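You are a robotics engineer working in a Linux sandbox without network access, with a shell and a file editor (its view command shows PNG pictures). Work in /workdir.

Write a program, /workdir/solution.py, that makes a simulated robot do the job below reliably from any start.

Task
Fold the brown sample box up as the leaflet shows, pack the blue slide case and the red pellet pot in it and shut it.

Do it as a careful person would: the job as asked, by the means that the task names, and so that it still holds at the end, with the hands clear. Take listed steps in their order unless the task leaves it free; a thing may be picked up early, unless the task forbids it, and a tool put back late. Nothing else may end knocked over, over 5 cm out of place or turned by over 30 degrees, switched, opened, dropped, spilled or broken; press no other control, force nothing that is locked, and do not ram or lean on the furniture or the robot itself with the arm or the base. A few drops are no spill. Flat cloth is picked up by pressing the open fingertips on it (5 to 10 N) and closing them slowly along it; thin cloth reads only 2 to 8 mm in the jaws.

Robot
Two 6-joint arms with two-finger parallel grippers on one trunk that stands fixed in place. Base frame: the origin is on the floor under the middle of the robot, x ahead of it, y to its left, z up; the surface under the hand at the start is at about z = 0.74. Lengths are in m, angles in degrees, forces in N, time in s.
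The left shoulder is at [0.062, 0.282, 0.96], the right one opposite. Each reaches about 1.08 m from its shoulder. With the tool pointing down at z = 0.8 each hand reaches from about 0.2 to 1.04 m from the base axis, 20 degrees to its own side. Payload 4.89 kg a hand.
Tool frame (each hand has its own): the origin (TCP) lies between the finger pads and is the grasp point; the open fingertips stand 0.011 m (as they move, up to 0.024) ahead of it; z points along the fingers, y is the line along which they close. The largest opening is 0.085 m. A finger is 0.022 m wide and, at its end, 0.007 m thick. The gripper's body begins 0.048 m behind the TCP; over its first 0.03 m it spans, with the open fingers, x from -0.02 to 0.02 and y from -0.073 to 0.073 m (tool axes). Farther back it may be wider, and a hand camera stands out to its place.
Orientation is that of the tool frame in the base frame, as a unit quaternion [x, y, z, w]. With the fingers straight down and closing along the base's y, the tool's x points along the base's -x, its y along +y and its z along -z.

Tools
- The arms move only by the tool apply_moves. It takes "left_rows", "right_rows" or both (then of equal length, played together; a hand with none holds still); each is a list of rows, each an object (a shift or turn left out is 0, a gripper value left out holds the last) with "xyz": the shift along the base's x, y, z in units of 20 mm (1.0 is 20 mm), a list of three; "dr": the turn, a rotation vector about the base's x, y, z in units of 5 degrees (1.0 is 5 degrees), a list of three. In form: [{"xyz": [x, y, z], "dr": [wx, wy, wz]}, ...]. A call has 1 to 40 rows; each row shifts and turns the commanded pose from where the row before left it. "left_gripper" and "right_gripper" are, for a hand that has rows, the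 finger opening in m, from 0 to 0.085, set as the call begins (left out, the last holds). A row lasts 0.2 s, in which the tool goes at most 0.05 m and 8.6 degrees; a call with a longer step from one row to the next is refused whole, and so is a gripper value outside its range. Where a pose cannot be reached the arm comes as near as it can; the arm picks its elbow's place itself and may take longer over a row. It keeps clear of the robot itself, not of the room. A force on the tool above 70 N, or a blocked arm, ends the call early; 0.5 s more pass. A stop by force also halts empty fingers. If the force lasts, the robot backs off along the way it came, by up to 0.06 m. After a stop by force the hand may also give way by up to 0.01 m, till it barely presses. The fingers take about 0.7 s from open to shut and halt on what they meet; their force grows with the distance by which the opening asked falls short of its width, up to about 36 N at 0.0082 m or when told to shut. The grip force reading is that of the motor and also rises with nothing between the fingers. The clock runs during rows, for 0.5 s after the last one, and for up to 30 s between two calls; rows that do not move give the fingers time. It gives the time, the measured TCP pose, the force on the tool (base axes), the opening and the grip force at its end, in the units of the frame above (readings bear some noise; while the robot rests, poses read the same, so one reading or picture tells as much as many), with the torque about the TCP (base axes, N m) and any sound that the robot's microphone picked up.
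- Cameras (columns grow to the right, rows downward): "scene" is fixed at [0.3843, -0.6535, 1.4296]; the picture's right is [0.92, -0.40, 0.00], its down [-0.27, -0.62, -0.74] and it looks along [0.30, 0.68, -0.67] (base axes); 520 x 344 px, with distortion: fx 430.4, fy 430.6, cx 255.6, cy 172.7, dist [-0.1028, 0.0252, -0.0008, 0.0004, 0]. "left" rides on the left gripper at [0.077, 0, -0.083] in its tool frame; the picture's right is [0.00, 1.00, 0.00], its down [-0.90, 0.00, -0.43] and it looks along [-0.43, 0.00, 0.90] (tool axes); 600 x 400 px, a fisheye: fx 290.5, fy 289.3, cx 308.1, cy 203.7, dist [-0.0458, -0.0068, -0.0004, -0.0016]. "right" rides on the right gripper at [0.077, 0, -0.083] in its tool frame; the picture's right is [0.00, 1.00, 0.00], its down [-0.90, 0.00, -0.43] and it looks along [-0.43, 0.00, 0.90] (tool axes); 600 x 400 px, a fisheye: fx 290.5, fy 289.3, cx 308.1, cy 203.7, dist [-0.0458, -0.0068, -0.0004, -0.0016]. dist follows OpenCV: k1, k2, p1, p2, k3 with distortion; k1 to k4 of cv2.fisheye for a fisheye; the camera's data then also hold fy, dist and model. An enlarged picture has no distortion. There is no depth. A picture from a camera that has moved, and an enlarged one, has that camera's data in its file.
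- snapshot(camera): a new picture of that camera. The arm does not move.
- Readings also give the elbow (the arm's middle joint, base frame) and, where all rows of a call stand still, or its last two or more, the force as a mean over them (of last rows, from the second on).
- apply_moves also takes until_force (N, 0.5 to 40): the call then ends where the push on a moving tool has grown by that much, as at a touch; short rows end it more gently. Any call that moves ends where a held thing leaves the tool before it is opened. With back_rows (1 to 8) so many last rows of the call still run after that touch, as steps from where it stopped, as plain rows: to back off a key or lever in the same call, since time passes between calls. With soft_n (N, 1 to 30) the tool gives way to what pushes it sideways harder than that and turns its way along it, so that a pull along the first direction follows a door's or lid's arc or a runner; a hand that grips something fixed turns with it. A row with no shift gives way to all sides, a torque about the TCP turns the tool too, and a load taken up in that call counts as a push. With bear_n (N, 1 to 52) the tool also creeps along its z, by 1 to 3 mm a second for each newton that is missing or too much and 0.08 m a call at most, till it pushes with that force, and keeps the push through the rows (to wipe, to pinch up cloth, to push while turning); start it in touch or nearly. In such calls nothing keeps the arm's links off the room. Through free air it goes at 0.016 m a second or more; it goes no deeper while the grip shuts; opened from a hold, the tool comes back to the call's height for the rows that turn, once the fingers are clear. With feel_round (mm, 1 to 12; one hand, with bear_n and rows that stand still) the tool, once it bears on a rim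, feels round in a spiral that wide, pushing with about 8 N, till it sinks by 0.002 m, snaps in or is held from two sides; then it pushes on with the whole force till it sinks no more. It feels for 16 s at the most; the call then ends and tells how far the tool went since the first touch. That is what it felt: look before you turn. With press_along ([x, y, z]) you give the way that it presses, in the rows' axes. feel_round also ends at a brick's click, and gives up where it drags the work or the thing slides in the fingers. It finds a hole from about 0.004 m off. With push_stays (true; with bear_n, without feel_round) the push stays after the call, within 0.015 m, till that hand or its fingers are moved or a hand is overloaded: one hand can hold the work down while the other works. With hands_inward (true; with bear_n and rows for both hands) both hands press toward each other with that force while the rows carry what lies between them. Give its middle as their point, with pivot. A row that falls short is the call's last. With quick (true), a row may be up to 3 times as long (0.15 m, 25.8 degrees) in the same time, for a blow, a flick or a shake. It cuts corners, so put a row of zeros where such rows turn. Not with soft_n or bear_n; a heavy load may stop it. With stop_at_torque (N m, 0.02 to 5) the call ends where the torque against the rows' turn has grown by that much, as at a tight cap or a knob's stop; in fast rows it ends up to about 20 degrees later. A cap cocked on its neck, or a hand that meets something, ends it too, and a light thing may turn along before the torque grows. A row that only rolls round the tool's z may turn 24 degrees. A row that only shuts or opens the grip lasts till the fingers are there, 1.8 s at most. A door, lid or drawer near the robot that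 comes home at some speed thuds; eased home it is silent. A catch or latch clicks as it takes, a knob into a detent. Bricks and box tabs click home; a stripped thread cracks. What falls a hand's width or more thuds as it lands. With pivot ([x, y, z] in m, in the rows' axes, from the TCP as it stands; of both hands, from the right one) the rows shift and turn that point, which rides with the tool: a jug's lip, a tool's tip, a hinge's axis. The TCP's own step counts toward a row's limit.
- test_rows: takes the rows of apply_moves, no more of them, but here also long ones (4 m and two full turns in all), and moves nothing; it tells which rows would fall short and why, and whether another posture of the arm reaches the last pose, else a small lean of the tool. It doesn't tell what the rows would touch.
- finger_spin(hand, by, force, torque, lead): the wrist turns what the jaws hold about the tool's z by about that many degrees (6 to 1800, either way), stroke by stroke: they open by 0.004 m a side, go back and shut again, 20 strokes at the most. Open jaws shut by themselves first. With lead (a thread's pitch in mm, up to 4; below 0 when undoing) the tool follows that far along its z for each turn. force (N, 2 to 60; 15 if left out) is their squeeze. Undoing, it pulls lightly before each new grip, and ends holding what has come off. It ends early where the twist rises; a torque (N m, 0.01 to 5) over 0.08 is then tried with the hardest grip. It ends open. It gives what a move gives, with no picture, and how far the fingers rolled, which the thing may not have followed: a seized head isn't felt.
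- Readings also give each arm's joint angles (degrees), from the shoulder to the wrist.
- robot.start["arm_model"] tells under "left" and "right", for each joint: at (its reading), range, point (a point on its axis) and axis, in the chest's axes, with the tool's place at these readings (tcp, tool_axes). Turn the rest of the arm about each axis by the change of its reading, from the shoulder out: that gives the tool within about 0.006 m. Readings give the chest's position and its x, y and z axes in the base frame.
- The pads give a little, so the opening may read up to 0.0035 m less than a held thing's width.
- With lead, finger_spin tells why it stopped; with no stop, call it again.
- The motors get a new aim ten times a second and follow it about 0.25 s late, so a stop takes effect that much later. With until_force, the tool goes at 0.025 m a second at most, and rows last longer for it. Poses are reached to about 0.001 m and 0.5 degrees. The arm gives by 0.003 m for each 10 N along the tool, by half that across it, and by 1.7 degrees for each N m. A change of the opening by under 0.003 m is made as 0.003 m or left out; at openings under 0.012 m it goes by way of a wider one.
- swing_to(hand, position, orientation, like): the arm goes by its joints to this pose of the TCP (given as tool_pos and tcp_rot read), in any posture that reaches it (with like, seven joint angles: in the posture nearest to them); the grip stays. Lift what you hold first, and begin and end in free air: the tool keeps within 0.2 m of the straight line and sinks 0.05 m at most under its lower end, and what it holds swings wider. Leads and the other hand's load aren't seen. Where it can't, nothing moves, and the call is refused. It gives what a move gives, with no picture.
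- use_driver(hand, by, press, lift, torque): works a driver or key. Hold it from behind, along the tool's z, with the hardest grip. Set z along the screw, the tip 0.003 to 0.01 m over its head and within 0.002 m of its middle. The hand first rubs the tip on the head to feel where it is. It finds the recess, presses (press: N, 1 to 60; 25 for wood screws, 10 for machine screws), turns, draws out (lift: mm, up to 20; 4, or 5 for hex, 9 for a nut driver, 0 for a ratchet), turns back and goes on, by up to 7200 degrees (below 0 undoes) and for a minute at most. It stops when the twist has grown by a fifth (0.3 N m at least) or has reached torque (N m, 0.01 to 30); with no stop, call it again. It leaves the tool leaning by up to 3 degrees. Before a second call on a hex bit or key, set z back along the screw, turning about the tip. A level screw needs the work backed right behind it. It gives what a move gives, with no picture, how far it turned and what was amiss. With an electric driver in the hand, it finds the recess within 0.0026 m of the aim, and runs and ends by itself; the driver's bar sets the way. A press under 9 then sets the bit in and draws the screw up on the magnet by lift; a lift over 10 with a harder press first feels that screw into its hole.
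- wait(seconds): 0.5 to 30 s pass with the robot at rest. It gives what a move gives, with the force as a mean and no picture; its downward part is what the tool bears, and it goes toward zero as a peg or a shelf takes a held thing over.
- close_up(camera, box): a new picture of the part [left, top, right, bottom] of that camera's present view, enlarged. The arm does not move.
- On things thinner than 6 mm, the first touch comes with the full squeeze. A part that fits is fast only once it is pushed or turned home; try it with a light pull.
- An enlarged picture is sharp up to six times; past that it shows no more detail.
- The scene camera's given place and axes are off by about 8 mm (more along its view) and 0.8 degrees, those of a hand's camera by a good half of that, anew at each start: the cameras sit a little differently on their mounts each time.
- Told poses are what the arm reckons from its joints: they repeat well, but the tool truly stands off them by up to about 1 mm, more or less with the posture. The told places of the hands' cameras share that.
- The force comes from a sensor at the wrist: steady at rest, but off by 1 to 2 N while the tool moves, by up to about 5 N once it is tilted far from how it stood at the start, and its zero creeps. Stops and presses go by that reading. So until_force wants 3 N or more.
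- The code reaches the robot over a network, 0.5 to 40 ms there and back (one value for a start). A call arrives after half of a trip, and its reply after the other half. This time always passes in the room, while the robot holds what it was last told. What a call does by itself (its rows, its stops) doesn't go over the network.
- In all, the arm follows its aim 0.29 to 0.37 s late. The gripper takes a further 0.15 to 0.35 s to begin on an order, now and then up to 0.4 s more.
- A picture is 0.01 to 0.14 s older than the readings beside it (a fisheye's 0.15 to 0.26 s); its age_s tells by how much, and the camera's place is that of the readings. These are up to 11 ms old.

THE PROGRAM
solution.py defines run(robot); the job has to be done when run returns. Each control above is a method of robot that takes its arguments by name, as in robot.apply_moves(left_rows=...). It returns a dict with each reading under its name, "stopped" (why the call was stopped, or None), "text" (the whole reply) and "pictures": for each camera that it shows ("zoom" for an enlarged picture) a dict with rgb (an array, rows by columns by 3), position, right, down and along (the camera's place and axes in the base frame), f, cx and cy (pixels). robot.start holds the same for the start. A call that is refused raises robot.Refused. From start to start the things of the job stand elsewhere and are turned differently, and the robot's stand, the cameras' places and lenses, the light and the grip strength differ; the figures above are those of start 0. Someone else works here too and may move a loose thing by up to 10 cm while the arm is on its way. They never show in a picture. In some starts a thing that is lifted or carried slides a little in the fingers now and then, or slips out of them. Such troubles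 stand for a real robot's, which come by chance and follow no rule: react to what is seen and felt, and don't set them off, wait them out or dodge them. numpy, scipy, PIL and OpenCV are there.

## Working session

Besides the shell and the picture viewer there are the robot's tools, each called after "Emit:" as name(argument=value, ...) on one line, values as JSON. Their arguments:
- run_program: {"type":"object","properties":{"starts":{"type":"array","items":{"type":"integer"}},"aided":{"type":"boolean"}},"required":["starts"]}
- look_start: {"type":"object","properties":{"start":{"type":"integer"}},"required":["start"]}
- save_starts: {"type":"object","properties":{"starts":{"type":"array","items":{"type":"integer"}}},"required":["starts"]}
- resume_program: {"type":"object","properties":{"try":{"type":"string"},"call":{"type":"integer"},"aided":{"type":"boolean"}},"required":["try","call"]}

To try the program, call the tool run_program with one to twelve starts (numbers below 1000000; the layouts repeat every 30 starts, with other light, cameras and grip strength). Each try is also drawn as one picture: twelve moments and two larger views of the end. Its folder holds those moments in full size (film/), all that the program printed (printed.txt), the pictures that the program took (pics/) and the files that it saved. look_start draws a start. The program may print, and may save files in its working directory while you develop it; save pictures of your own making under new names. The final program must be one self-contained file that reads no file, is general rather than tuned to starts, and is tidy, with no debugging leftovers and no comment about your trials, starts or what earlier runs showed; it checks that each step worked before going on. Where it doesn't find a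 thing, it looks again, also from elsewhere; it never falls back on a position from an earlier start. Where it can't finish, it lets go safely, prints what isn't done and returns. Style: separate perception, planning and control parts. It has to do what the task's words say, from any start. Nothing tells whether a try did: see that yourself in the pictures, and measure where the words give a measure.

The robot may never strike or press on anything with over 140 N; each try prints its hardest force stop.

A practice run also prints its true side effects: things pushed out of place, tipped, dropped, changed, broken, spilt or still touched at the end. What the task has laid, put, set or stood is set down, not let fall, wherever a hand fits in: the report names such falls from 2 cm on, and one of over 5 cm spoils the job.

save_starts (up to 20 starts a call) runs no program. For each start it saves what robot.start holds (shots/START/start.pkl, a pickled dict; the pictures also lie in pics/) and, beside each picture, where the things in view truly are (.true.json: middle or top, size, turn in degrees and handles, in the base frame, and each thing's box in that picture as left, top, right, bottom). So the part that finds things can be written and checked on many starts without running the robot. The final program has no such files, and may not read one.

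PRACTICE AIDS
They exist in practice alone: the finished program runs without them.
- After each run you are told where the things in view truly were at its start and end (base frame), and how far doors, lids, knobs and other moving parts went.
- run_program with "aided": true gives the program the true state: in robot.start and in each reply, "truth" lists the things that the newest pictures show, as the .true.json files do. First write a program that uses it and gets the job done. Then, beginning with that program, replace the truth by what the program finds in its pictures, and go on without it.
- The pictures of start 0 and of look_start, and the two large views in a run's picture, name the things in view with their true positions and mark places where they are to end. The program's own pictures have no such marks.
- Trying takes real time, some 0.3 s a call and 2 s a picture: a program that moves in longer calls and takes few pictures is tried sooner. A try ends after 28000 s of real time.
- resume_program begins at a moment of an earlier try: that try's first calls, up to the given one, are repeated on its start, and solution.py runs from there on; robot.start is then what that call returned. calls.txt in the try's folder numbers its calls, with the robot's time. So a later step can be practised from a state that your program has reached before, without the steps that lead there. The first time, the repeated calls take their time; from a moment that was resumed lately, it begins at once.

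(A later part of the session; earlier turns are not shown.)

```bash
cd /workdir && cat src/a_geometry.py
```

```text
"""Fold the sample box as its leaflet shows, pack the slide case and the pellet pot, and shut it.

Lengths are in mm, angles in degrees, forces in N. The table frame is the robot's base frame
lowered onto the table top. The box frame has its origin under the middle of the box's floor,
x to the box's right and y toward the lid.

Parts: geometry, perception, planning, control, and the job that ties them together.
"""
import re
from dataclasses import dataclass, field, replace
from itertools import product

import cv2
import numpy as np
from scipy.optimize import least_squares
from scipy.spatial.transform import Rotation

# ======================================================================================
# Geometry
# ======================================================================================

X, Y, Z = np.eye(3)
TABLE = np.array([0.0, 0.0, 0.74])                 # table top in the base frame, m
HANDS = ("left", "right")
OTHER = {"left": "right", "right": "left"}
SIDE = {"left": -1, "right": 1}                    # sign of x in the box frame


class Failure(Exception):
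    """A step could not be completed."""


def vec(*values):
    return np.array(values, float)


def unit(v):
    return v / np.linalg.norm(v, axis=-1, keepdims=True)


def sin(angle):
    return np.sin(np.radians(angle))


def cos(angle):
    return np.cos(np.radians(angle))


def wrap(angle):
    return (angle + 180) % 360 - 180


def rotation(rotvec):
    return cv2.Rodrigues(np.radians(np.asarray(rotvec, float)))[0]


def rotvec_of(matrix):
    return np.degrees(Rotation.from_matrix(matrix).as_rotvec())


class Pose:
    """A rigid transform."""

    def __init__(self, p=(0, 0, 0), R=np.eye(3)):
        self.p, self.R = np.asarray(p, float), R

    @staticmethod
    def turn(axis, angle, about):
        R = rotation(axis * angle)
        return Pose(about - R @ about, R)

    @staticmethod
    def on_table(x, y, yaw):
        return Pose((x, y, 0), rotation(Z * yaw))

    def __matmul__(self, other):
        return Pose(self.p + self.R @ other.p, self.R @ other.R)

    def __add__(self, shift):
        return Pose(self.p + shift, self.R)

    def inverse(self):
        return Pose(-self.p @ self.R, self.R.T)

    def apply(self, points):
        return points @ self.R.T + self.p


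def rectangle(x0, x1, y0, y1):
    return [(x0, y0), (x1, y0), (x1, y1), (x0, y1)]


def cutting_pattern():
    """The blank's convex panels, parents first: parent, point on the crease, its axis, outline."""
    panels = {
        "floor": (None, (0, 0), X, rectangle(-91.5, 91.5, -66.5, 66.5)),
        "front wall": ("floor", (0, -66.5), -X, rectangle(-93, 93, -107.5, -66.5)),
        "wall top": ("front wall", (0, -107.5), -X, rectangle(-89.5, 89.5, -114.4, -107.5)),
        "inner wall": ("wall top", (0, -114.4), -X,
                       [(-89.5, -114.4), (89.5, -114.4), (86, -153.5), (-86, -153.5)]),
        "back wall": ("floor", (0, 66.5), X, rectangle(-91.5, 91.5, 66.5, 107.8)),
        "lid": ("back wall", (0, 107.8), X, rectangle(-88, 88, 107.8, 230.6)),
        "flap": ("lid", (0, 230.6), X, [(-82, 230.6), (82, 230.6), (70, 263.5), (-70, 263.5)]),
    }
    for side, s in SIDE.items():
        for name, parent, (x, y), axis, outline in (
            ("tab", "inner wall", (0, -153.5), -X, rectangle(34, 67, -156.5, -153.5)),
            ("side", "floor", (91.5, 0), -s * Y, rectangle(91.5, 133, -63.5, 63.5)),
            ("front ear", side + " side", (0, -63.2), -X,
             [(94.5, -63.2), (131, -63.2), (131, -96), (121, -116), (94.5, -116)]),
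            ("back ear", side + " side", (0, 63.2), X,
             [(94.5, 63.2), (131, 63.2), (131, 92), (121, 111.5), (94.5, 111.5)]),
            ("wing", "lid", (87, 0), -s * Y,
             [(87, 114), (95, 115.5), (100, 119), (111, 133.5), (120, 151), (120, 211), (87, 224)]),
        ):
            panels[f"{side} {name}"] = (parent, (s * x, y), axis, [(s * a, b) for a, b in outline])
    return panels


CARD = 3.0                                         # thickness of the board
PANELS = cutting_pattern()
BLANK_MIDDLE = vec(0, 53, 0)
BACK_CREASE = vec(0, 66.5, CARD / 2)
WALL = 41.3                                        # from a wall's lower crease to its upper one


def along_outline(outline, spacing):
    """Evenly spaced points on a polygon's sides, and the direction of the side at each."""
    corners = np.array([(x, y, 0.0) for x, y in outline])
    points, directions = [], []
    for a, b in zip(corners, np.roll(corners, -1, axis=0)):
        count = max(1, int(np.linalg.norm(b - a) / spacing))
        points += [a + (b - a) * (i + 0.5) / count for i in range(count)]
        directions += [unit(b - a)] * count
    return np.array(points), np.array(directions)


@dataclass(frozen=True)
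class Box:
    """Where the box lies and how far its creases are bent."""
    x: float
    y: float
    yaw: float
    angles: dict = field(default_factory=dict)
    lid_down: bool = False                         # lying on its back wall and lid, the tray raised

    @property
    def frame(self):
        return Pose.on_table(self.x, self.y, self.yaw)

    @property
    def can_rock(self):
        """With its back wall half up, the box lies on either side of the back crease."""
        return 10 < self.angles.get("back wall", 0) < 70

    def bent(self, angles):
        return replace(self, angles={**self.angles, **angles})

    def panel_frames(self):
        frames = {None: self.frame}
        if self.lid_down:
            frames[None] = self.frame @ Pose.turn(X, -self.angles["back wall"], BACK_CREASE)
        for name, (parent, crease, axis, _) in PANELS.items():
            frames[name] = frames[parent]
            if name in self.angles:
                frames[name] = frames[name] @ Pose.turn(axis, self.angles[name], vec(*crease, CARD / 2))
        return [frames[name] for name in PANELS]


@dataclass(frozen=True)
class Item:
    name: str
    colour: str
    length: float
    width: float
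    height: float
    berth: float                                   # x of its place in the box


ITEMS = (Item("blue slide case", "blue", 84, 32, 18, 35), Item("red pellet pot", "red", 49, 49, 18, -30))
```

```bash
cd /workdir && cat src/b_perception.py
```

```text
# ======================================================================================
# Perception
# ======================================================================================

CARD_TINT = vec(0.28, -0.18)                       # log(R/G), log(B/G) of the board less the table's
MAP_HEIGHT = CARD / 2                              # pictures are laid onto this level
WORK_AREA = ((150, -620), (1050, 780))             # corners of the table area that is surveyed


def rim_samples():
    """Points round every panel: panel number, place and direction, once for each way of facing."""
    parts = [along_outline(outline, 5) for _, _, _, outline in PANELS.values()]
    index = np.concatenate([np.full(len(points), i) for i, (points, _) in enumerate(parts)])
    points, directions = (np.vstack(column) for column in zip(*parts))
    return np.tile(index, 2), np.vstack([points, points]), np.vstack([directions, -directions])


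RIM_PANEL, RIM_POINT, RIM_DIRECTION = rim_samples()
PRISMS = [np.array([(x, y, z) for x, y in outline for z in (0, CARD)]) for _, _, _, outline in PANELS.values()]


def place_points(frames, panel, points):
    R, p = np.array([f.R for f in frames]), np.array([f.p for f in frames])
    return np.einsum("nij,nj->ni", R[panel], points) + p[panel]


def cast(eye, points, height=MAP_HEIGHT):
    """Where the rays from the eye through the points meet a level."""
    rays = points - eye
    return (eye + rays * (height - eye[2]) / np.minimum(rays[..., 2:], -1.0))[..., :2]


class Camera:
    """What is learnt about a hand camera: the error of its mount and its colour of the table."""

    def __init__(self):
        self.mount = np.zeros(6)
        self.table_tint = None


class Picture:
    """A hand camera's picture."""

    def __init__(self, camera, data):
        self.camera, self.data = camera, data
        self.rgb = cv2.GaussianBlur(data["rgb"].astype(np.float32), (0, 0), 0.7)
        axes = np.array([data["right"], data["down"], data["along"]], float).T
        self.told = Pose((np.array(data["position"]) - TABLE) * 1000, Rotation.from_matrix(axes).as_matrix())

    def pose(self, mount=None):
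        mount = self.camera.mount if mount is None else mount
        return self.told @ Pose(mount[:3], rotation(mount[3:]))

    def colours_at(self, points):
        """Colours at a grid of places in the table frame; black outside the picture."""
        x, y, z = np.moveaxis(self.pose().inverse().apply(points), -1, 0)
        radius = np.hypot(x, y) + 1e-9
        angle = np.arctan2(radius, z)
        scale = angle * np.polyval([*self.data["dist"][::-1], 1], angle ** 2) / radius
        u = np.where(angle < 1.0, self.data["cx"] + self.data["f"] * x * scale, -9)
        v = self.data["cy"] + self.data["fy"] * y * scale
        return cv2.remap(self.rgb, u.astype(np.float32), v.astype(np.float32), cv2.INTER_LINEAR)


def tint_of(rgb):
    return np.log((rgb[..., ::2] + 2) / (rgb[..., 1:2] + 2))


def level_grid(low, high, cell):
    x, y = np.meshgrid(*(np.arange(a, b, cell) for a, b in zip(low, high)))
    return np.dstack([x, y, np.full(x.shape, MAP_HEIGHT)])


def learn_table_tint(picture):
    """The table has the commonest greenish tint ahead of the robot."""
    rgb = picture.colours_at(level_grid((430, -450), (780, 550), 3))
    tints = tint_of(rgb[rgb[..., 1] > 50])
    tints = tints[tints[:, 0] < 0.04]
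    if len(tints) < 500:
        raise Failure("the table is not in view")
    counts, a, b = np.histogram2d(*tints.T, bins=100, range=[(-0.5, 0.5)] * 2)
    row, column = np.unravel_index(cv2.GaussianBlur(counts, (0, 0), 1.5).argmax(), counts.shape)
    near = np.linalg.norm(tints - vec(a[row], b[column]), axis=1) < 0.05
    picture.camera.table_tint = np.median(tints[near], axis=0)


class Map:
    """A picture laid onto the table and sorted by colour. Columns run along x, rows along y."""

    def __init__(self, picture, low, high, cell=1.0):
        self.picture, self.low, self.cell = picture, vec(*low), cell
        self.eye = picture.pose().p
        rgb = picture.colours_at(level_grid(low, high, cell))
        tint = tint_of(rgb) - picture.camera.table_tint
        lit = rgb.max(axis=2)
        off_line = np.abs(tint @ unit(vec(-CARD_TINT[1], CARD_TINT[0])))
        self.brown = (tint @ CARD_TINT / (CARD_TINT @ CARD_TINT)).astype(np.float32)
        self.seen = lit > 0
        self.table = (np.abs(self.brown) < 0.3) & (off_line < 0.065) & (lit > 45)
        self.card = (self.brown > 0.65) & (off_line < 0.04 + 0.1 * self.brown) & (lit > 30)
        self.red = (tint[..., 0] > 0.33) & (tint[..., 1] > -0.1 * tint[..., 0]) & (lit > 60)
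        self.blue = (tint[..., 1] > 0.2) & (tint[..., 1] - tint[..., 0] > 0.2) & (lit > 60)
        self.evidence = self.card.astype(np.float32) - self.table

    @staticmethod
    def around(picture, middle, half, cell=1.0):
        return Map(picture, np.round(middle[:2]) - half, np.round(middle[:2]) + half, cell)

    def pixels(self, places):
        return ((places - self.low) / self.cell).astype(np.float32)

    def read(self, layer, places):
        """A layer's values at a 2-D array of places."""
        u, v = np.moveaxis(self.pixels(places), -1, 0)
        return cv2.remap(layer.astype(np.float32), u, v, cv2.INTER_LINEAR)

    def silhouette(self, box):
        mask = np.zeros(self.seen.shape, np.uint8)
        for frame, prism in zip(box.panel_frames(), PRISMS):
            corners = np.round(self.pixels(cast(self.eye, frame.apply(prism))) * 8).astype(np.int32)
            cv2.fillConvexPoly(mask, cv2.convexHull(corners), 1, shift=3)
        return mask

    def rim(self, box):
        """The model's points that lie on its silhouette: panel, point, place here, outward normal."""
        frames = box.panel_frames()
        under, over, ahead = (cast(self.eye, place_points(frames, RIM_PANEL, RIM_POINT + offset))
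                              for offset in (0, CARD * Z, RIM_DIRECTION))
        normal = unit((ahead - under)[:, ::-1] * (1, -1) + 1e-9)
        upper = (((over - under) * normal).sum(axis=1) > 0)[:, None]
        place = np.where(upper, over, under)
        beyond = place[:, None] + normal[:, None] * vec(1.8, 4, 7)[:, None]
        keep = self.read(self.silhouette(box), beyond).max(axis=1) < 0.3
        keep &= np.linalg.norm(ahead - under, axis=1) > 0.4
        return RIM_PANEL[keep], (RIM_POINT + upper * CARD * Z)[keep], place[keep], normal[keep]

    def match_edges(self, box, span):
        """For the silhouette's points, the nearest change from board to table within the span."""
        panel, point, place, normal = self.rim(box)
        offsets = np.arange(-span - 4, span + 4.1, 0.5)
        line = place[:, None] + normal[:, None] * offsets[:, None]
        brown, card, table = (self.read(layer, line) for layer in (self.brown, self.card, self.table))
        k = np.arange(8, len(offsets) - 9)
        edge = (brown[:, k] >= 0.5) & (brown[:, k + 1] < 0.5) & (card[:, k - 5] > 0.5)
        edge &= (table[:, k + 6] > 0.5) & (table[:, k + 9] > 0.5)
        found = np.flatnonzero(edge.any(axis=1))
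        best = k[np.where(edge, np.abs(offsets[k]), np.inf).argmin(axis=1)][found]
        inner, outer = brown[found, best], brown[found, best + 1]
        shift = offsets[best] + 0.5 * (inner - 0.5) / (inner - outer)
        seen = np.c_[place[found] + normal[found] * shift[:, None], np.full(len(found), MAP_HEIGHT)]
        return Edges(self.picture, panel[found], point[found], normal[found], self.picture.pose().inverse().apply(seen))

    def contradictions(self, box):
        """How many of the silhouette's points have table inside them or board outside."""
        _, _, place, normal = self.rim(box)
        inside, outside = (place[:, None] + normal[:, None] * d for d in (-4, 5))
        wrong = self.read(self.table & (self.silhouette(box) > 0), inside) > 0.9
        return int((wrong | (self.read(self.card, outside) > 0.9)).sum())


@dataclass
class Edges:
    """Points of the model, each paired with a ray (camera frame) along which an edge was seen."""
    picture: Picture
    panel: np.ndarray
    point: np.ndarray
    normal: np.ndarray
    ray: np.ndarray

    def misses(self, frames, mount=None):
        camera = self.picture.pose(mount)
        model = cast(camera.p, place_points(frames, self.panel, self.point))
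        return ((model - cast(camera.p, camera.apply(self.ray))) * self.normal).sum(axis=1)


def search_box(maps, box, yaws):
    """Slides the box's silhouette, at each yaw, over maps that share one grid."""
    best_score, best = -np.inf, box
    band = np.ones((int(24 / maps[0].cell) | 1,) * 2, np.uint8)
    pad = int(330 / maps[0].cell)
    for yaw in yaws:
        middle = box.frame.apply(BLANK_MIDDLE)
        x, y, _ = middle - rotation(Z * yaw) @ BLANK_MIDDLE
        trial, score = replace(box, x=x, y=y, yaw=yaw), 0
        for view in maps:
            shape = view.silhouette(trial)
            template = 2.0 * shape - cv2.dilate(shape, band)
            left, top, width, height = cv2.boundingRect(cv2.dilate(shape, band))
            template = template[top:top + height, left:left + width].astype(np.float32)
            fit = cv2.matchTemplate(np.pad(view.evidence, pad + len(shape)), template, cv2.TM_CCORR)
            row, column = top + len(shape), left + len(shape)
            score = score + fit[row:row + 2 * pad, column:column + 2 * pad]
        row, column = np.unravel_index(score.argmax(), score.shape)
        if score.max() > best_score:
            best_score = score.max()
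            best = replace(trial, x=x + (column - pad) * maps[0].cell, y=y + (row - pad) * maps[0].cell)
    return best


def scan_crease(maps, box, name):
    """The crease's angle that covers the most board and the least table; ties go to the expected."""
    expected = box.angles.get(name, 0)

    def agreement(angle):
        covered = sum((view.evidence * view.silhouette(box.bent({name: angle}))).sum() * view.cell ** 2 for view in maps)
        return covered - 2 * abs(angle - expected)
    return box.bent({name: max(expected + np.arange(-(expected // 6) * 6, 120 - expected, 6), key=agreement)})


def refine_box(maps, box, creases, spans=(12, 6, 3, 3)):
    """Fits the pose and the named creases to the edges seen."""
    def posed(values):
        return replace(box, x=values[0], y=values[1], yaw=values[2]).bent(dict(zip(creases, values[3:])))

    def misses(values):
        frames = posed(values).panel_frames()
        return np.concatenate([e.misses(frames) for e in edges] + [(values - start) / 10])

    values = start = vec(box.x, box.y, box.yaw, *(box.angles.get(name, 0) for name in creases))
    for span in spans:
        edges = [view.match_edges(posed(values), span) for view in maps]
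        values = least_squares(misses, values, loss="cauchy", f_scale=span / 3, xtol=1e-5, ftol=1e-4).x
    return posed(values)


def support(maps, box):
    """How much of the silhouette is confirmed; 0 unless it is seen both ways and hardly contradicted."""
    normals = np.vstack([view.match_edges(box, 2).normal for view in maps])
    weakest = np.linalg.eigvalsh(normals.T @ normals)[0]
    return max(0, len(normals) - 10 * sum(view.contradictions(box) for view in maps)) * (weakest > 10)


def fit_box(pictures, box, creases, searching):
    """The best fit that can be reached from a guess, and its support."""
    if searching:
        coarse = [Map.around(picture, box.frame.apply(BLANK_MIDDLE), 440, 4) for picture in pictures]
        box = search_box(coarse, box, box.yaw + np.arange(-48, 49, 4))
    maps = [Map.around(picture, box.frame.apply(BLANK_MIDDLE), 330) for picture in pictures]
    box = refine_box(maps, box, (), (12, 6))
    for name in creases:
        box = scan_crease(maps, box, name)
    box = refine_box(maps, box, creases, (8, 4, 3))
    return box, support(maps, box)


def locate_box(pictures, expected, creases=()):
    """The box near its expected place, with the named creases measured, or None."""
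    guesses = [expected]
    if expected.can_rock:
        guesses.append(replace(expected, lid_down=not expected.lid_down))
    for searching in (False, True):
        box, score = max((fit_box(pictures, guess, creases, searching) for guess in guesses), key=lambda fit: fit[1])
        if score > 0:
            return box
    return None


def find_blank(pictures):
    """The flat blank, anywhere on the table, or None."""
    coarse = [Map(picture, *WORK_AREA, 5) for picture in pictures]
    rough = search_box(coarse, Box(540, 130, -90), np.arange(-270, 90, 6))
    maps = [Map.around(picture, rough.frame.apply(BLANK_MIDDLE), 330) for picture in pictures]
    box = refine_box(maps, rough, (), (20, 12, 8))
    edges = sum(len(view.match_edges(box, 10).panel) for view in maps)
    return box if edges > 80 else None


def calibrate(pictures, box):
    """Fits the cameras' mounts and the blank's pose to views from differently turned hands."""
    cameras = list({id(p.camera): p.camera for p in pictures}.values())

    def misses(values):
        frames = Box(*values[:3]).panel_frames()
        mounts = values[3:].reshape(-1, 6)
        seen = [e.misses(frames, mounts[cameras.index(e.picture.camera)]) for e in edges]
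        return np.concatenate(seen + [(mounts / vec(8, 8, 8, 1, 1, 1)).ravel()])

    values = np.concatenate([vec(box.x, box.y, box.yaw)] + [camera.mount for camera in cameras])
    for span in (20, 12, 6, 3, 3):
        maps = [Map.around(picture, box.frame.apply(BLANK_MIDDLE), 300) for picture in pictures]
        edges = [view.match_edges(box, span) for view in maps]
        values = least_squares(misses, values, loss="cauchy", f_scale=span / 3, x_scale="jac", ftol=1e-5).x
        box = Box(*values[:3])
        for camera, mount in zip(cameras, values[3:].reshape(-1, 6)):
            camera.mount = mount
    return box if all(support([view], box) for view in maps) else None


def find_item(picture, item, low, high):
    """Middle (x, y) and heading of the long side of the patch that has the item's colour and size."""
    view = Map(picture, low, high)
    shrink = (view.eye[2] - CARD - item.height / 2) / (view.eye[2] - MAP_HEIGHT)
    coloured = cv2.morphologyEx(getattr(view, item.colour).astype(np.uint8), cv2.MORPH_OPEN, np.ones((3, 3)))
    count, patches = cv2.connectedComponents(cv2.dilate(coloured, np.ones((15, 15))))
    best_misfit, best = 20, None
    for patch in range(1, count):
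        pixels = np.argwhere((patches == patch) & (coloured > 0))[:, ::-1]
        outline = view.eye[:2] + (pixels + view.low - view.eye[:2]) * shrink
        middle, (a, b), angle = cv2.minAreaRect(outline.astype(np.float32))
        heading = angle if a > b else angle + 90
        smear = (middle - view.eye[:2]) * item.height / view.eye[2]
        spread = np.abs(smear @ rotation(Z * heading)[:2, :2])
        misfit = np.abs(vec(max(a, b), min(a, b)) - spread - (item.length, item.width)).sum()
        if misfit < best_misfit:
            best_misfit, best = misfit, vec(*middle, heading)
    return best


class Room:
    """The table's front edge, and how far each place is from whatever else stands on the table."""
    CELL = 5.0

    def __init__(self, pictures, box):
        maps = [Map(picture, *WORK_AREA, self.CELL) for picture in pictures]
        table = np.any([view.table for view in maps], axis=0).astype(np.uint8)
        table = cv2.morphologyEx(table, cv2.MORPH_OPEN, np.ones((2, 2)))
        x, y, _ = np.moveaxis(level_grid(*WORK_AREA, self.CELL), -1, 0)
        rows = table[(y[:, 0] > -200) & (y[:, 0] < 450)]
        self.edge = float(x[0, (rows.mean(axis=0) > 0.3).argmax()])
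        free = table | cv2.dilate(maps[0].silhouette(box), np.ones((5, 5))) | (x < self.edge + 15)
        free = cv2.morphologyEx(free.astype(np.uint8), cv2.MORPH_CLOSE, np.ones((3, 3)))
        self.distance = (cv2.distanceTransform(free, cv2.DIST_L2, 5)
                         - cv2.distanceTransform(1 - free, cv2.DIST_L2, 5)) * self.CELL

    def clearance(self, points):
        """The least distance of the points (last but one axis) from an obstacle; below 0 inside one."""
        cell = np.round((points[..., :2] - WORK_AREA[0]) / self.CELL).astype(int)
        column, row = np.moveaxis(np.clip(cell, 0, np.array(self.distance.shape[::-1]) - 1), -1, 0)
        return self.distance[row, column].min(axis=-1)
```

```bash
cd /workdir && cat src/c_planning.py
```

```text
# ======================================================================================
# Planning: tool poses
# ======================================================================================

OPEN = 85.0                                        # widest opening of the fingers
TRAVEL_HEIGHT = 150.0                              # of the fingertips, between two places of work


def reach(width):
    """How far the fingertips stand ahead of the TCP at this opening."""
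    return 23.7 - 57.15 * (1 - np.sqrt(1 - (width / 114.3 - 0.106) ** 2))


def fingertips(point, along, camera, width=0):
    """The tool pose with the fingertips' middle at the point and the camera on the given side."""
    x = unit(camera - along * (camera @ along))
    return Pose(point - along * reach(width), np.column_stack([x, np.cross(along, x), along]))


def leaning(toward, angle):
    """Direction of fingers whose hand leans over toward a side."""
    return -(Z * cos(angle) + toward * sin(angle))


def rising(angle):
    """The box's y axis, raised about its x axis."""
    return vec(0, cos(angle), sin(angle))


def camera_side(heading):
    """Heading 0 has the camera toward the robot; the wrist turns almost half round either way."""
    return rotation(Z * heading) @ -X


def heading_and_lean(R):
    axis = np.cross(-Z, R[:, 2])
    lean = unit(axis + 1e-12) * np.degrees(np.arctan2(np.linalg.norm(axis), -R[2, 2]))
    x, y, _ = rotation(-lean) @ R[:, 0]
    return np.degrees(np.arctan2(-y, -x)), lean


def flight(start, goal, height):
    """Up, across and down (table frame), without turning the wrist through the end of its range."""
    (heading0, lean0), (heading1, lean1) = heading_and_lean(start.R), heading_and_lean(goal.R)
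    high0, high1 = (vec(*pose.p[:2], max(pose.p[2], height + reach(0))) for pose in (start, goal))
    across = []
    for t in np.linspace(0, 1, 5):
        upright = fingertips(Z, -Z, camera_side(heading0 + t * (heading1 - heading0))).R
        across.append(Pose(high0 + t * (high1 - high0), rotation(lean0 + t * (lean1 - lean0)) @ upright))
    return across + [goal]


def views_of(middle, heading=90, height=210, apart=110):
    """Both hands over a place, each on its own side, with their cameras turned outward."""
    return {hand: fingertips(vec(middle[0], middle[1] - s * apart, height), -Z, camera_side(s * heading), OPEN)
            for hand, s in SIDE.items()}


SURVEY_VIEWS = views_of((430, 0), heading=0, height=350, apart=220)
PARKED = views_of((450, 50), heading=0, height=280, apart=350)


@dataclass(frozen=True)
class Hinge:
    """A crease of a panel that lies flat, worked by the inner face of the outer finger."""
    point: np.ndarray
    outward: np.ndarray
    length: float
    camera: np.ndarray

    def direction(self, angle):
        return self.outward * cos(angle) + Z * sin(angle)

    def at(self, radius, angle, offset=0):
        return self.point + radius * self.direction(angle) + offset * self.direction(angle + 90)

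    def pad(self, point, slant, width):
        """The outer fingertip at the point; slant 90 is upright, less leans outward."""
        return fingertips(point + self.direction(slant + 90) * width / 2, -self.direction(slant), self.camera, width)

    def push(self, angle, width):
        """The outer finger behind the panel, bending it to the angle."""
        slant = np.interp(angle, (60, 77, 130, 180), (65, 82, 82, 102))
        edge = self.at(self.length, angle, -CARD / 2)
        return self.pad(edge - 10 * self.direction(max(angle, slant)), slant, width)


@dataclass(frozen=True)
class Fold:
    """How a flat panel is creased. Card springs back, so it is bent well past its resting angle."""
    hand: str
    hinge: Hinge
    held_at: np.ndarray
    held_from: np.ndarray
    hold_force: float
    edge_force: float
    overbend: float
    rests_at: float


def plan_folds():
    folds = {"flap": Fold("left", Hinge(vec(-15, 230.6, CARD / 2), Y, 33, -X), vec(15, 128, CARD), X, 35, 19, 158, 75)}
    for hand, s in SIDE.items():
        folds[hand + " side"] = Fold(hand, Hinge(vec(s * 91.5, 0, CARD / 2), s * X, 41.5, -Y),
                                     vec(-s * 50, 0, CARD), -s * X, 27, 12, 140, 68)
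        folds[hand + " wing"] = Fold(hand, Hinge(vec(s * 87, 180, CARD / 2), s * X, 33, -Y),
                                     vec(-s * 45, 170, CARD), -s * X, 29, 14, 176, 83)
    return folds


FOLDS = plan_folds()
EAR_OVERBEND, EAR_REST, BACK_WALL_REST = 140, 81, 35
TRAY_ANGLES = {"left side": 89, "right side": 89, "left front ear": 90, "right front ear": 90,
               "front wall": 89, "wall top": 86, "inner wall": 93}
FRONT_CREASES = ("front wall", "wall top", "inner wall", "left side", "right side")


def holding_down(fold, above, slope=0):
    """Shut fingers over the held place, leaning away from the working hand; a lid may stand at a slope."""
    place = Pose.turn(X, slope, BACK_CREASE).apply(fold.held_at)
    return fingertips(place + Z * (above + 4.6 + 6.5 * np.tan(np.radians(slope))), leaning(fold.held_from, 25), fold.held_from)


def ear_push(hand, end, side_angle, angle):
    """Upright shut fingers behind the front (end -1) or back (end 1) ear of the hand's side wall."""
    side = FOLDS[hand + " side"].hinge
    slope = side_angle + np.interp(angle, (60, 120, 180), (8, 0, -5))
    along, inward = end * Y, side.direction(slope + 90)
    x, y, _ = (side.at(20, slope) + along * (63.2 + 33 * cos(angle) + 9.5 * sin(angle))
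               + inward * (33 * sin(angle) - 9.5 * cos(angle)))
    return fingertips(vec(x, y, 12), -Z, side.outward)


FRONT = Hinge(vec(20, -66.5, CARD / 2), -Y, 87, X)
FRONT_RAISING = [FRONT.pad(FRONT.at(radius, angle), 65, 50) for radius, angle in
                 ((79, 8), (77, 18), (74, 30), (71, 45), (68, 60), (68, 75), (70, 90))]
FRONT_ROLLING = [FRONT.pad(vec(35, -60, 44) + 32 * rising(angle), slant, 50) for angle, slant in
                 ((90, 70), (70, 78), (50, 86), (32, 94), (16, 100))]


def straddle(outer, inner):
    """The left hand's pose and opening with its fingertips (y, z) on both sides of the front wall."""
    a, b = vec(-45, *outer), vec(-45, *inner)
    width = np.linalg.norm(b - a)
    return fingertips((a + b) / 2, np.cross((b - a) / width, X), -X, width), width


FRONT_TUCKING = [straddle(*tips) for tips in (
    ((-72, 27), (-31, 50)), ((-70, 24), (-28, 42)), ((-69, 20), (-27, 31)), ((-68.5, 14), (-29, 20)),
    ((-68, 9), (-33, 12)), ((-68, 7), (-39, 7)), ((-68, 6), (-46, 6)), ((-68, 6), (-58, 6)))]


def on_wall_top(above, angle=90):
    """The right hand's shut fingers over the top of the front wall, which stands at this angle."""
    return Pose.turn(X, 90 - angle, FRONT.point) @ fingertips(vec(30, -61, 49 + above), leaning(X, 25), X)


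def side_grip(hand, y, z, lean=0):
    """A grip on the hand's side wall, leaning toward the front."""
    return fingertips(vec(SIDE[hand] * 91.5, y, z), leaning(-Y, lean), -Y)


def lid_push(wall, slope, radius):
    """Shut fingers on the lid's outer face, with the back wall and the lid at these slopes."""
    lean = np.interp(slope, (47, 68, 90, 112, 122, 142, 148), (45, 42, 38, 30, 25, 25, 20))
    normal = rising(slope - 90)
    point = BACK_CREASE + WALL * rising(wall) + radius * rising(slope) + normal * CARD / 2
    return touching(point, normal, lean)


def touching(point, normal, lean):
    """Shut fingers, leaning toward the lid's side, that just touch a face."""
    up, across = rising(90 - lean), rising(-lean)
    proud = max(half * abs(normal @ across) - back * (normal @ up) for half, back in ((6.5, 0), (13, 6.7)))
    return fingertips(point + normal * proud, -up, -X)


def flap_push(y, z):
    """Shut fingers that come from the front, with their upper edge at (y, z)."""
    return fingertips(vec(0, y - 3.25, z - 5.6), leaning(-Y, 60), -X)


def item_grip(x, y, heading, height):
    """Upright fingers that close across an item whose long side has this heading."""
    return fingertips(vec(x, y, height), -Z, camera_side(wrap(2 * heading) / 2), 40)


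# ======================================================================================
# Planning: where the box is worked on and how it gets there
# ======================================================================================

@dataclass(frozen=True)
class Stage:
    """What a stage of the work asks of the box's place."""
    best: tuple                                    # x, y, yaw at which both arms work best
    half_outline: tuple                            # of the area that the box and the hands need
    wrists: tuple                                  # the left and right wrists' most awkward places

    @property
    def outline(self):
        mirrored = [(-x, y) for x, y in reversed(self.half_outline)]
        return along_outline([*self.half_outline, *mirrored], 20)[0]


TRAY_STAGE = Stage((495, 150, -72), ((110, -160), (170, -40), (170, 40), (122, 215), (72, 266)),
                   ((-60, -170), (170, 110)))
LID_STAGE = Stage((485, 150, -72), ((100, -70), (100, 90), (165, 150), (165, 210), (70, 315)),
                  ((-91, -130), (237, 180)))
PACKING_STAGE = Stage((520, 100, 0), ((110, -90), (110, 265)), ((0, 440), (35, 0)))
ARM_FEET = vec((60, 420), (60, -420))
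WRIST_RANGE = (290, 815)                           # from an arm's foot, seen from above
FLOOR_CORNERS = np.array([(x, y, 0) for x, y in PANELS["floor"][3]])
BLANK_OUTLINE = along_outline(cv2.convexHull(np.vstack(PRISMS)[:, :2].astype(np.float32))[:, 0], 20)[0]
DRAG_POINTS = np.array([(s * x, y, CARD) for s in (-1, 1) for x, y in ((103, 190), (112, -88), (112, 88))]
                       + [(0, 245, CARD), (0, -130, CARD)])


def placed(poses, points):
    """The points of the box frame for each of many poses (x, y, yaw)."""
    x, y, yaw = (poses[..., k, None] for k in range(3))
    return np.stack([x + points[:, 0] * cos(yaw) - points[:, 1] * sin(yaw),
                     y + points[:, 0] * sin(yaw) + points[:, 1] * cos(yaw)], axis=-1)


def awkwardness(room, poses, outline, margin):
    """By how much the outline comes too near to other things, or the floor to the table's edge."""
    overhang = room.edge + 15 - placed(poses, FLOOR_CORNERS)[..., 0].min(axis=-1)
    return np.maximum(0, margin - room.clearance(placed(poses, outline))) + np.maximum(0, overhang)


def drawback(room, stage, poses):
    """How ill the poses suit a stage."""
    radii = np.linalg.norm(placed(poses, vec(*stage.wrists)) - ARM_FEET, axis=-1)
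    strain = np.abs(radii - np.clip(radii, *WRIST_RANGE)).sum(axis=-1)
    offsets = poses - stage.best
    return (np.hypot(offsets[..., 0] / 60, offsets[..., 1] / 70) ** 2 + (wrap(offsets[..., 2]) / 15) ** 2
            + (strain + awkwardness(room, poses, stage.outline, 25)) / 3)


def choose_spot(room, stage):
    spots = vec(*stage.best) + list(product(range(-120, 121, 10), range(-100, 161, 10), range(-24, 25, 6)))
    return spots[drawback(room, stage, spots).argmin()]


def is_good_enough(room, stage, box, spot):
    pose = vec(box.x, box.y, box.yaw)
    near = np.hypot(*(pose - spot)[:2]) < 8 and abs(wrap(box.yaw - spot[2])) < 3
    return near or drawback(room, stage, pose) < drawback(room, stage, spot) + 0.5


def choose_route(room, box, spot, outline):
    """Poses (x, y, yaw) from the box to the spot, swerving as far as the surroundings require."""
    start = vec(box.x, box.y, spot[2] + wrap(box.yaw - spot[2]))
    t = np.linspace(0, 1, 21)[:, None]
    pivot = (outline.min(axis=0) + outline.max(axis=0))[None] / 2
    ends = placed(np.array([start, spot]), pivot)[:, 0]
    yaws = start[2] + (spot[2] - start[2]) * t
    places = ends[0] + (ends[1] - ends[0]) * t - placed(np.c_[0 * t, 0 * t, yaws], pivot)[:, 0]
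    swerves = np.array(list(product(range(-120, 121, 20), range(-120, 121, 20), (0,))))
    routes = np.c_[places, yaws] + swerves[:, None] * np.sin(np.pi * t)
    cost = awkwardness(room, routes, outline, 20).mean(axis=1) + np.linalg.norm(swerves, axis=1) / 40
    return routes[cost.argmin()]


def choose_stroke(room, route):
    """The next stretch of a route for the flat blank, and the point on which each hand presses."""
    stroke = route[np.abs(route[:, 2] - route[0, 2]) <= 50]
    tracks = placed(stroke, DRAG_POINTS)
    astray = np.maximum(0, room.edge + 20 - tracks[..., 0]) + np.maximum(0, tracks[..., 0] - 700)
    penalty = 5 * astray.max(axis=0)

    def merit(pair):
        apart = tracks[:, pair[0]] - tracks[:, pair[1]]
        return min(apart[:, 1].min(), 220) + np.linalg.norm(apart[0]) - penalty[list(pair)].sum()
    best = max(product(range(len(DRAG_POINTS)), repeat=2), key=merit)
    return stroke, dict(zip(HANDS, DRAG_POINTS[list(best)]))
```

```bash
cd /workdir && cat src/d_control.py
```

```text
# ======================================================================================
# Control: the two hands
# ======================================================================================

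class Hands:
    """Moves both hands along poses given in a working frame."""

    def __init__(self, robot):
        self.robot, self.reading = robot, dict(robot.start)
        self.frame = Pose()
        self.commanded = {hand: self.measured(hand) for hand in HANDS}
        self.sounds = ""

    def measured(self, hand):
        position = (np.array(self.reading[hand + "_tool_pos"]) - TABLE) * 1000
        return Pose(position, Rotation.from_quat(self.reading[hand + "_tcp_rot"]).as_matrix())

    def aim(self, hand):
        return self.frame.inverse() @ self.commanded[hand]

    def force(self, hand):
        return np.array(self.reading[hand + "_wrist_force"]) @ self.frame.R

    def width(self, hand):
        return self.reading[hand + "_gripper_width"] * 1000

    def wait(self, seconds):
        self.reading.update(self.robot.wait(seconds=seconds))

    def split_into_rows(self, waypoints, step):
        rows, last = [], self.commanded
        for goal in waypoints:
            legs = {h: (goal[h].p - last[h].p, rotvec_of(goal[h].R @ last[h].R.T)) for h in HANDS}
            length = max(max(np.linalg.norm(shift) / step, np.linalg.norm(turn) / 8) for shift, turn in legs.values())
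            rows += [{h: Pose(last[h].p + t * shift, rotation(t * turn) @ last[h].R) for h, (shift, turn) in legs.items()}
                     for t in np.linspace(0, 1, 2 + int(length))[1:]]
            last = goal
        return rows

    def play(self, rows, widths, options):
        """One call of the robot. Returns why it was stopped, or None."""
        arguments = {hand + "_gripper": float(np.clip(width, 0, OPEN)) / 1000 for hand, width in widths.items()}
        for hand in HANDS:
            poses = [self.commanded[hand]] + [row[hand] for row in rows]
            arguments[hand + "_rows"] = [{"xyz": ((b.p - a.p) / 20).tolist(), "dr": (rotvec_of(b.R @ a.R.T) / 5).tolist()}
                                         for a, b in zip(poses, poses[1:])]
        reply = self.robot.apply_moves(**arguments, **options)
        self.reading.update(reply)
        self.sounds += str(reply.get("heard") or "")
        self.commanded = {h: self.measured(h) if reply["stopped"] else rows[-1][h] for h in HANDS}
        return reply["stopped"]

    def move(self, paths, step=40, widths=None, **options):
        """Follows the paths together, by at most step a row. Returns whether a touch ended the move."""
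        paths = {hand: [self.frame @ pose for pose in path] for hand, path in paths.items()}
        waypoints = [{**self.commanded, **{hand: path[min(i, len(path) - 1)] for hand, path in paths.items()}}
                     for i in range(max(map(len, paths.values())))]
        rows = self.split_into_rows(waypoints, step)
        while rows:
            batch, rows = rows[:40], rows[40:]
            stopped = self.play(batch, widths or {}, options)
            if stopped and "left the tool" in stopped:         # also said when a bent finger straightens
                row = re.search(r"row (\d+)", stopped)
                rows = self.split_into_rows((batch[int(row[1]) if row else 0:] + rows) or batch[-1:], step)
            elif stopped and "until_force" in options:
                return True
            elif stopped:
                raise Failure(stopped)
        return False

    def one(self, hand, path, step=40, width=None, **options):
        return self.move({hand: path}, step, None if width is None else {hand: width}, **options)

    def grip(self, hand, width, rows=5):
        self.one(hand, [self.aim(hand)] * rows, width=width)

    def press(self, hand, force, unloaded):
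        """Lowers a hand that is nearly in touch until it bears down with the force."""
        for _ in range(5):
            lacking = force - (self.force(hand) - unloaded)[2]
            if lacking < 2:
                return
            self.one(hand, [self.aim(hand) + Z * -(1 + lacking / STIFF_ALONG)], step=4)

    def glide(self, paths, widths=None):
        """A move through free air, after which the hands are known to be where they were sent."""
        for _ in range(3):
            self.move({hand: path + path[-1:] for hand, path in paths.items()}, widths=widths)
            miss = max(np.linalg.norm(self.measured(hand).p - self.commanded[hand].p) for hand in paths)
            self.commanded.update({hand: self.measured(hand) for hand in paths})
            if miss < 3:
                return
            paths = {hand: path[-1:] for hand, path in paths.items()}
        if miss > 15:
            raise Failure(f"a hand fell {miss:.0f} mm short")

    def travel(self, goals, widths=None, height=TRAVEL_HEIGHT):
        to_frame = self.frame.inverse()
        self.glide({hand: [to_frame @ pose for pose in flight(self.commanded[hand], self.frame @ goal, height)]
                    for hand, goal in goals.items()}, widths)

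    def withdraw(self, hands, distance=90):
        """Draws the hands back along their fingers."""
        self.glide({hand: [self.aim(hand) @ Pose(-Z * distance)] for hand in hands})

    def let_go(self):
        """Opens what is gripped a little and draws the low hands out of the work."""
        for hand in HANDS:
            if 1.5 < self.width(hand) < 25:
                self.grip(hand, self.width(hand) + 15)
        low = [hand for hand in HANDS if self.commanded[hand].p[2] < TRAVEL_HEIGHT]
        if low:
            self.withdraw(low)


# ======================================================================================
# Control: skills. Each works in the box frame and leaves the hands in free air.
# ======================================================================================

STIFF_ALONG, STIFF_ACROSS = 3.0, 4.5               # of an arm, N per mm, along and across the tool


def drag_blank(hands, stroke, points):
    """Slides the flat blank along the stroke under two fingertips."""
    frames = [Pose.on_table(*pose) for pose in stroke]
    middle_yaw = stroke[:, 2].mean()

    def pressing(hand, frame, above):
        camera = frame.R @ camera_side(-middle_yaw)
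        return fingertips(frame.apply(points[hand] + Z * above), -Z, camera)

    hands.frame = Pose()
    hands.travel({hand: pressing(hand, frames[0], 6) for hand in HANDS}, dict.fromkeys(HANDS, 0))
    hands.move({hand: [pressing(hand, frames[0], -4)] for hand in HANDS}, step=4)
    hands.move({hand: [pressing(hand, frame, -4) for frame in frames] for hand in HANDS}, step=12, until_force=30)
    hands.withdraw(HANDS, 40)


def hold_down(hands, fold, slope=0):
    """Presses the blank onto the table with the other hand, which hovers over the place."""
    holder = OTHER[fold.hand]
    unloaded = hands.force(holder)
    rocking = [holding_down(fold, 0, angle) for angle in np.arange(slope, 0, -6)]
    hands.one(holder, rocking + [holding_down(fold, -fold.hold_force / STIFF_ALONG)], step=6)
    if (hands.force(holder) - unloaded)[2] < fold.hold_force / 4:
        raise Failure("the holding hand met nothing")
    hands.press(holder, fold.hold_force, unloaded)
    hands.one(holder, [hands.aim(holder) + (hands.force(holder) - unloaded) * (1, 1, 0) / STIFF_ACROSS])


def stop_holding(hands, fold, slope=0):
    """The holding hand rises, and lets a raised lid follow it gently."""
    rocking = [holding_down(fold, 0, angle) for angle in np.arange(0, slope, 6)]
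    hands.one(OTHER[fold.hand], rocking + [holding_down(fold, 10, slope)], step=8)
    hands.withdraw([OTHER[fold.hand]], 50)


def edge_pad(hinge, radius, angle, offset):
    """Wide open, the fingers stand against their stop and do not give way to a push from inside."""
    return hinge.pad(hinge.at(radius, angle, offset), 86, OPEN)


def lift_edge(hands, hand, hinge, force):
    """Lifts a flat panel's edge off the table by the friction of the outer pad."""
    unloaded = hands.force(hand)
    for depth in np.arange(-2.0, -7, -1):
        hands.one(hand, [edge_pad(hinge, hinge.length + 8, 0, depth)], step=5)
        if (hands.force(hand) - unloaded)[2] > 1.5:
            break
    squeeze, push = 0, 0
    for _ in range(6):
        squeeze += (force - push) / STIFF_ACROSS
        hands.one(hand, [edge_pad(hinge, hinge.length - min(squeeze, 10), 0, depth)], step=4)
        push = (hands.force(hand) - unloaded) @ hinge.outward
        if push > force - 1.5:
            break
    else:
        if push < force / 2:
            raise Failure("the panel's edge gave no hold")
    radius = hinge.length - min(squeeze, 10)
    hands.one(hand, [edge_pad(hinge, radius, angle, (depth - CARD / 2) / 2) for angle in range(5, 46, 5)], step=4)
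    lifted = (hands.force(hand) - unloaded) @ hinge.outward > 2
    hands.one(hand, [edge_pad(hinge, hinge.length + 16, 30, -2)], step=10)
    if not lifted:
        raise Failure("the panel's edge slipped off the pad")


def crease_panel(hands, fold, angle_now, slope, effort):
    """Folds a side, a wing or the flap. The lid may be raised to the slope; the effort scales the forces."""
    hand, hinge, width = fold.hand, fold.hinge, 50
    fold = replace(fold, hold_force=fold.hold_force * effort)
    beside = edge_pad(hinge, hinge.length + 8, 0, 4)
    hands.travel({hand: beside + Z * 4 * slope, OTHER[hand]: holding_down(fold, 10, slope)},
                 {hand: OPEN, OTHER[hand]: 0})
    hold_down(hands, fold, slope)
    if slope:
        hands.glide({hand: [beside]})
    if angle_now < 15:
        lift_edge(hands, hand, hinge, fold.edge_force * effort)
    hands.one(hand, [hinge.pad(hinge.at(hinge.length + 12, 0, 2), 65, width)] * 3, step=10, width=width)
    under = hinge.pad(hinge.at(hinge.length, 0, 1), 65, width)
    hands.one(hand, [under] + [hinge.push(angle, width) for angle in np.linspace(25, fold.overbend, 14)], step=8)
    hands.one(hand, [hinge.push(angle, width) for angle in fold.overbend * np.linspace(0.92, 0.38, 7)], step=12)
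    clear = hands.aim(hand) + hinge.outward * 5
    hands.glide({hand: [clear, clear + Z * (50 + 2 * slope)]})
    stop_holding(hands, fold, slope)


def crease_ears(hands, hand, ends, side_angle):
    """Swings ears of one raised side wall inward."""
    fold = FOLDS[hand + " side"]
    for end in ends:
        beside = ear_push(hand, end, side_angle, 0) + fold.hinge.outward * 22
        if end == ends[0]:
            hands.travel({hand: beside, OTHER[hand]: holding_down(fold, 8)}, dict.fromkeys(HANDS, 0))
            hold_down(hands, fold)
        else:
            hands.travel({hand: beside}, height=70)
        hands.one(hand, [ear_push(hand, end, side_angle, a) for a in np.linspace(0, EAR_OVERBEND, 14)], step=8)
        hands.one(hand, [ear_push(hand, end, side_angle, a) for a in EAR_OVERBEND * np.linspace(0.88, 0.4, 5)], step=15)
        hands.withdraw([hand], 60)
    stop_holding(hands, fold)


def take_side(hands, hand, grip, outward=0.0):
    """Grips a side wall from above. If the wall leans outward, the fingers draw it upright."""
    astride = grip + X * SIDE[hand] * outward
    hands.glide({hand: [astride @ Pose(-Z * 70), astride]}, {hand: 45})
    hands.one(hand, [grip] * 3, width=18)
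    hands.grip(hand, 0)
    if not 1.5 < hands.width(hand) < 6:
        raise Failure("the side wall is not in the fingers")


def release(hands, hand):
    hands.grip(hand, 38)
    hands.withdraw([hand])


def raise_front(hands):
    """The right hand lifts the flat front wall, while the left holds the box by its side."""
    grip = side_grip("left", 10, 8)
    hands.travel({"left": grip + Z * 70, "right": FRONT.pad(FRONT.at(FRONT.length + 15, 0, 30), 65, 50)},
                 {"left": 45, "right": 50})
    take_side(hands, "left", grip, 5.5)
    hands.one("left", [Pose.turn(X, -6.5, BACK_CREASE) @ grip])
    unloaded = hands.force("right")
    hands.one("right", [FRONT.pad(FRONT.at(FRONT.length + gap, 0, 3.5), 65, 50) for gap in (15, -7)], step=10)
    hands.one("left", [grip + Z * -5], step=6)
    hands.one("right", FRONT_RAISING[:3], step=8)
    if np.linalg.norm(hands.force("right") - unloaded) < 2:
        raise Failure("the front wall is not on the finger")
    hands.one("right", FRONT_RAISING[3:] + FRONT_ROLLING, step=8)
    hands.one("left", [grip])
    release(hands, "left")


def raise_front_again(hands, angle):
    """A front wall that has sprung back to this angle is carried up by its top."""
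    grip = side_grip("left", 10, 8)
    hands.travel({"left": grip + Z * 70, "right": on_wall_top(25, angle)}, {"left": 45, "right": 0})
    take_side(hands, "left", grip, 5.5)
    hands.one("right", [on_wall_top(-5, a) for a in np.linspace(angle, 92, 7)], step=6)
    release(hands, "left")


def tuck_front(hands):
    """The left hand pinches the inner wall down over the ears; the right presses its tabs home."""
    astride, width = FRONT_TUCKING[0]
    hands.glide({"left": [astride + Z * 50, astride + Z * 8]}, {"left": width})
    hands.one("left", [astride], step=5)
    hands.glide({"right": [hands.aim("right") + shift for shift in (Z * 10, vec(50, 0, 30))]})
    take_side(hands, "right", side_grip("right", 0, 12), 5.5)
    for pose, width in FRONT_TUCKING[1:-1]:
        hands.one("left", [pose] * 2, step=5, width=width)
    for _ in range(4):
        hands.one("left", [FRONT_TUCKING[-1][0]] * 5, step=5, width=0)
        if hands.width("left") < 10.5:
            break
        hands.grip("left", hands.width("left") + 4, rows=3)
    else:
        raise Failure("the inner wall does not come upright")
    release(hands, "right")
    hands.travel({"right": on_wall_top(6)}, {"right": 0}, height=80)
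    unloaded = hands.force("right")
    hands.sounds = ""
    for force in (15, 25, 35, 35):
        hands.press("right", force, unloaded)
        hands.grip("left", 14)
        if hands.sounds.count("click") >= 2:
            break
        hands.grip("left", 0)
    else:
        raise Failure("the tabs do not click home")
    hands.press("right", 35, unloaded)
    hands.withdraw(["right"], 70)
    release(hands, "left")


CARRYING_GRIP = side_grip("left", 15, 18, 30)


def tipped(angle):
    """The carrying grip with the tray tipped back about the back crease."""
    return Pose.turn(X, -angle, BACK_CREASE) @ CARRYING_GRIP


def take_tray(hands, tip):
    """Grips the tray, which is tipped back by this angle, and brings it level."""
    hands.travel({"left": tipped(tip) @ Pose(-Z * 70), "right": hands.frame.inverse() @ PARKED["right"]}, {"left": 45})
    take_side(hands, "left", tipped(tip))
    hands.one("left", [tipped(angle) for angle in np.linspace(tip, 0, 5)], step=15)


def move_tray(hands, route, tip):
    take_tray(hands, tip)
    hands.frame = Pose()
    hands.one("left", [Pose.on_table(*pose) @ (CARRYING_GRIP + Z * 3) for pose in route], step=20)
    hands.frame = Pose.on_table(*route[-1])
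    hands.one("left", [CARRYING_GRIP], step=4)
    release(hands, "left")


def crease_back_wall(hands, tip):
    """Tips the tray up square to its back wall, which the table holds, and leaves it half raised."""
    take_tray(hands, tip)
    hands.one("left", [tipped(angle) + Z * -1 for angle in np.linspace(0, 91, 14)])
    hands.one("left", [tipped(angle) for angle in np.linspace(84, BACK_WALL_REST, 8)])
    release(hands, "left")


def pick_item(hands, item, x, y, heading):
    """The right hand grips an item that lies at the given place of the table frame."""
    hands.frame = Pose()
    hands.travel({"right": item_grip(x, y, heading, 40), "left": PARKED["left"]}, {"right": item.width + 24}, height=60)
    if hands.one("right", [item_grip(x, y, heading, 7.5)], step=5, until_force=6):
        raise Failure(f"the fingers met something on the way to the {item.name}")
    hands.grip("right", item.width - 5, rows=6)
    if hands.width("right") < item.width - 4:
        raise Failure(f"the {item.name} is not in the fingers")


def put_item(hands, item, goal):
    """Carries the held item over the walls and sets it down at the goal (x, y, heading)."""
    hands.travel({"right": item_grip(*goal, 20)}, height=70)
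    if hands.width("right") < item.width - 4:
        raise Failure(f"the {item.name} slipped out of the fingers")
    hands.one("right", [item_grip(*goal, 4)], step=2, until_force=3)
    hands.grip("right", item.width + 14)
    hands.withdraw(["right"])


def swing_lid(hands, wall, lid):
    """The left hand swings the lid over while the right steadies the box."""
    backstop = touching(vec(0, -66, 44.5), Z, -45)
    low = max(wall - 5, 20)
    hands.travel({"left": lid_push(low, low + lid, 150), "right": backstop + Z * 5}, dict.fromkeys(HANDS, 0), 190)
    hands.one("right", [backstop + Z * -5], step=4)
    walls = np.linspace(low, 90, 5)
    slopes = walls + np.maximum(lid, np.interp(walls, (30, 45, 60, 75, 90), (0, 2, 8, 15, 24)))
    hands.one("left", [lid_push(w, s, r) for w, s, r in zip(walls, slopes, (108, 108, 108, 105, 100))], step=20)
    hands.one("left", [lid_push(90, slope, 95) for slope in np.linspace(slopes[-1], 153, 6)], step=15)
    hands.one("right", [backstop + Z * 2, flap_push(-85, 63)], step=10)


def shut_lid(hands, wall, lid):
    """Brings the lid down and tucks its flap in behind the front wall."""
    if lid < 55:
        swing_lid(hands, wall, lid)
    else:
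        hands.travel({"left": lid_push(90, min(wall + lid - 10, 153), 95), "right": flap_push(-130, 75)},
                     dict.fromkeys(HANDS, 0), 190)
        hands.one("left", [lid_push(90, 153, 95)], step=10)
        hands.one("right", [flap_push(-85, 63)], step=10)
    hands.one("left", [lid_push(90, slope, 95) for slope in (157, 161)], step=10)
    hands.one("right", [flap_push(-70, 62), flap_push(-53, 61)], step=5)
    hands.one("left", [lid_push(90, slope, 95) for slope in (165, 169)], step=5)
    hands.one("right", [flap_push(-70, 62), flap_push(-110, 80)], step=15)
    hands.one("left", [lid_push(90, slope, 95) for slope in (173, 177, 180, 182)], step=4, until_force=20)
    hands.withdraw(HANDS, 60)
```

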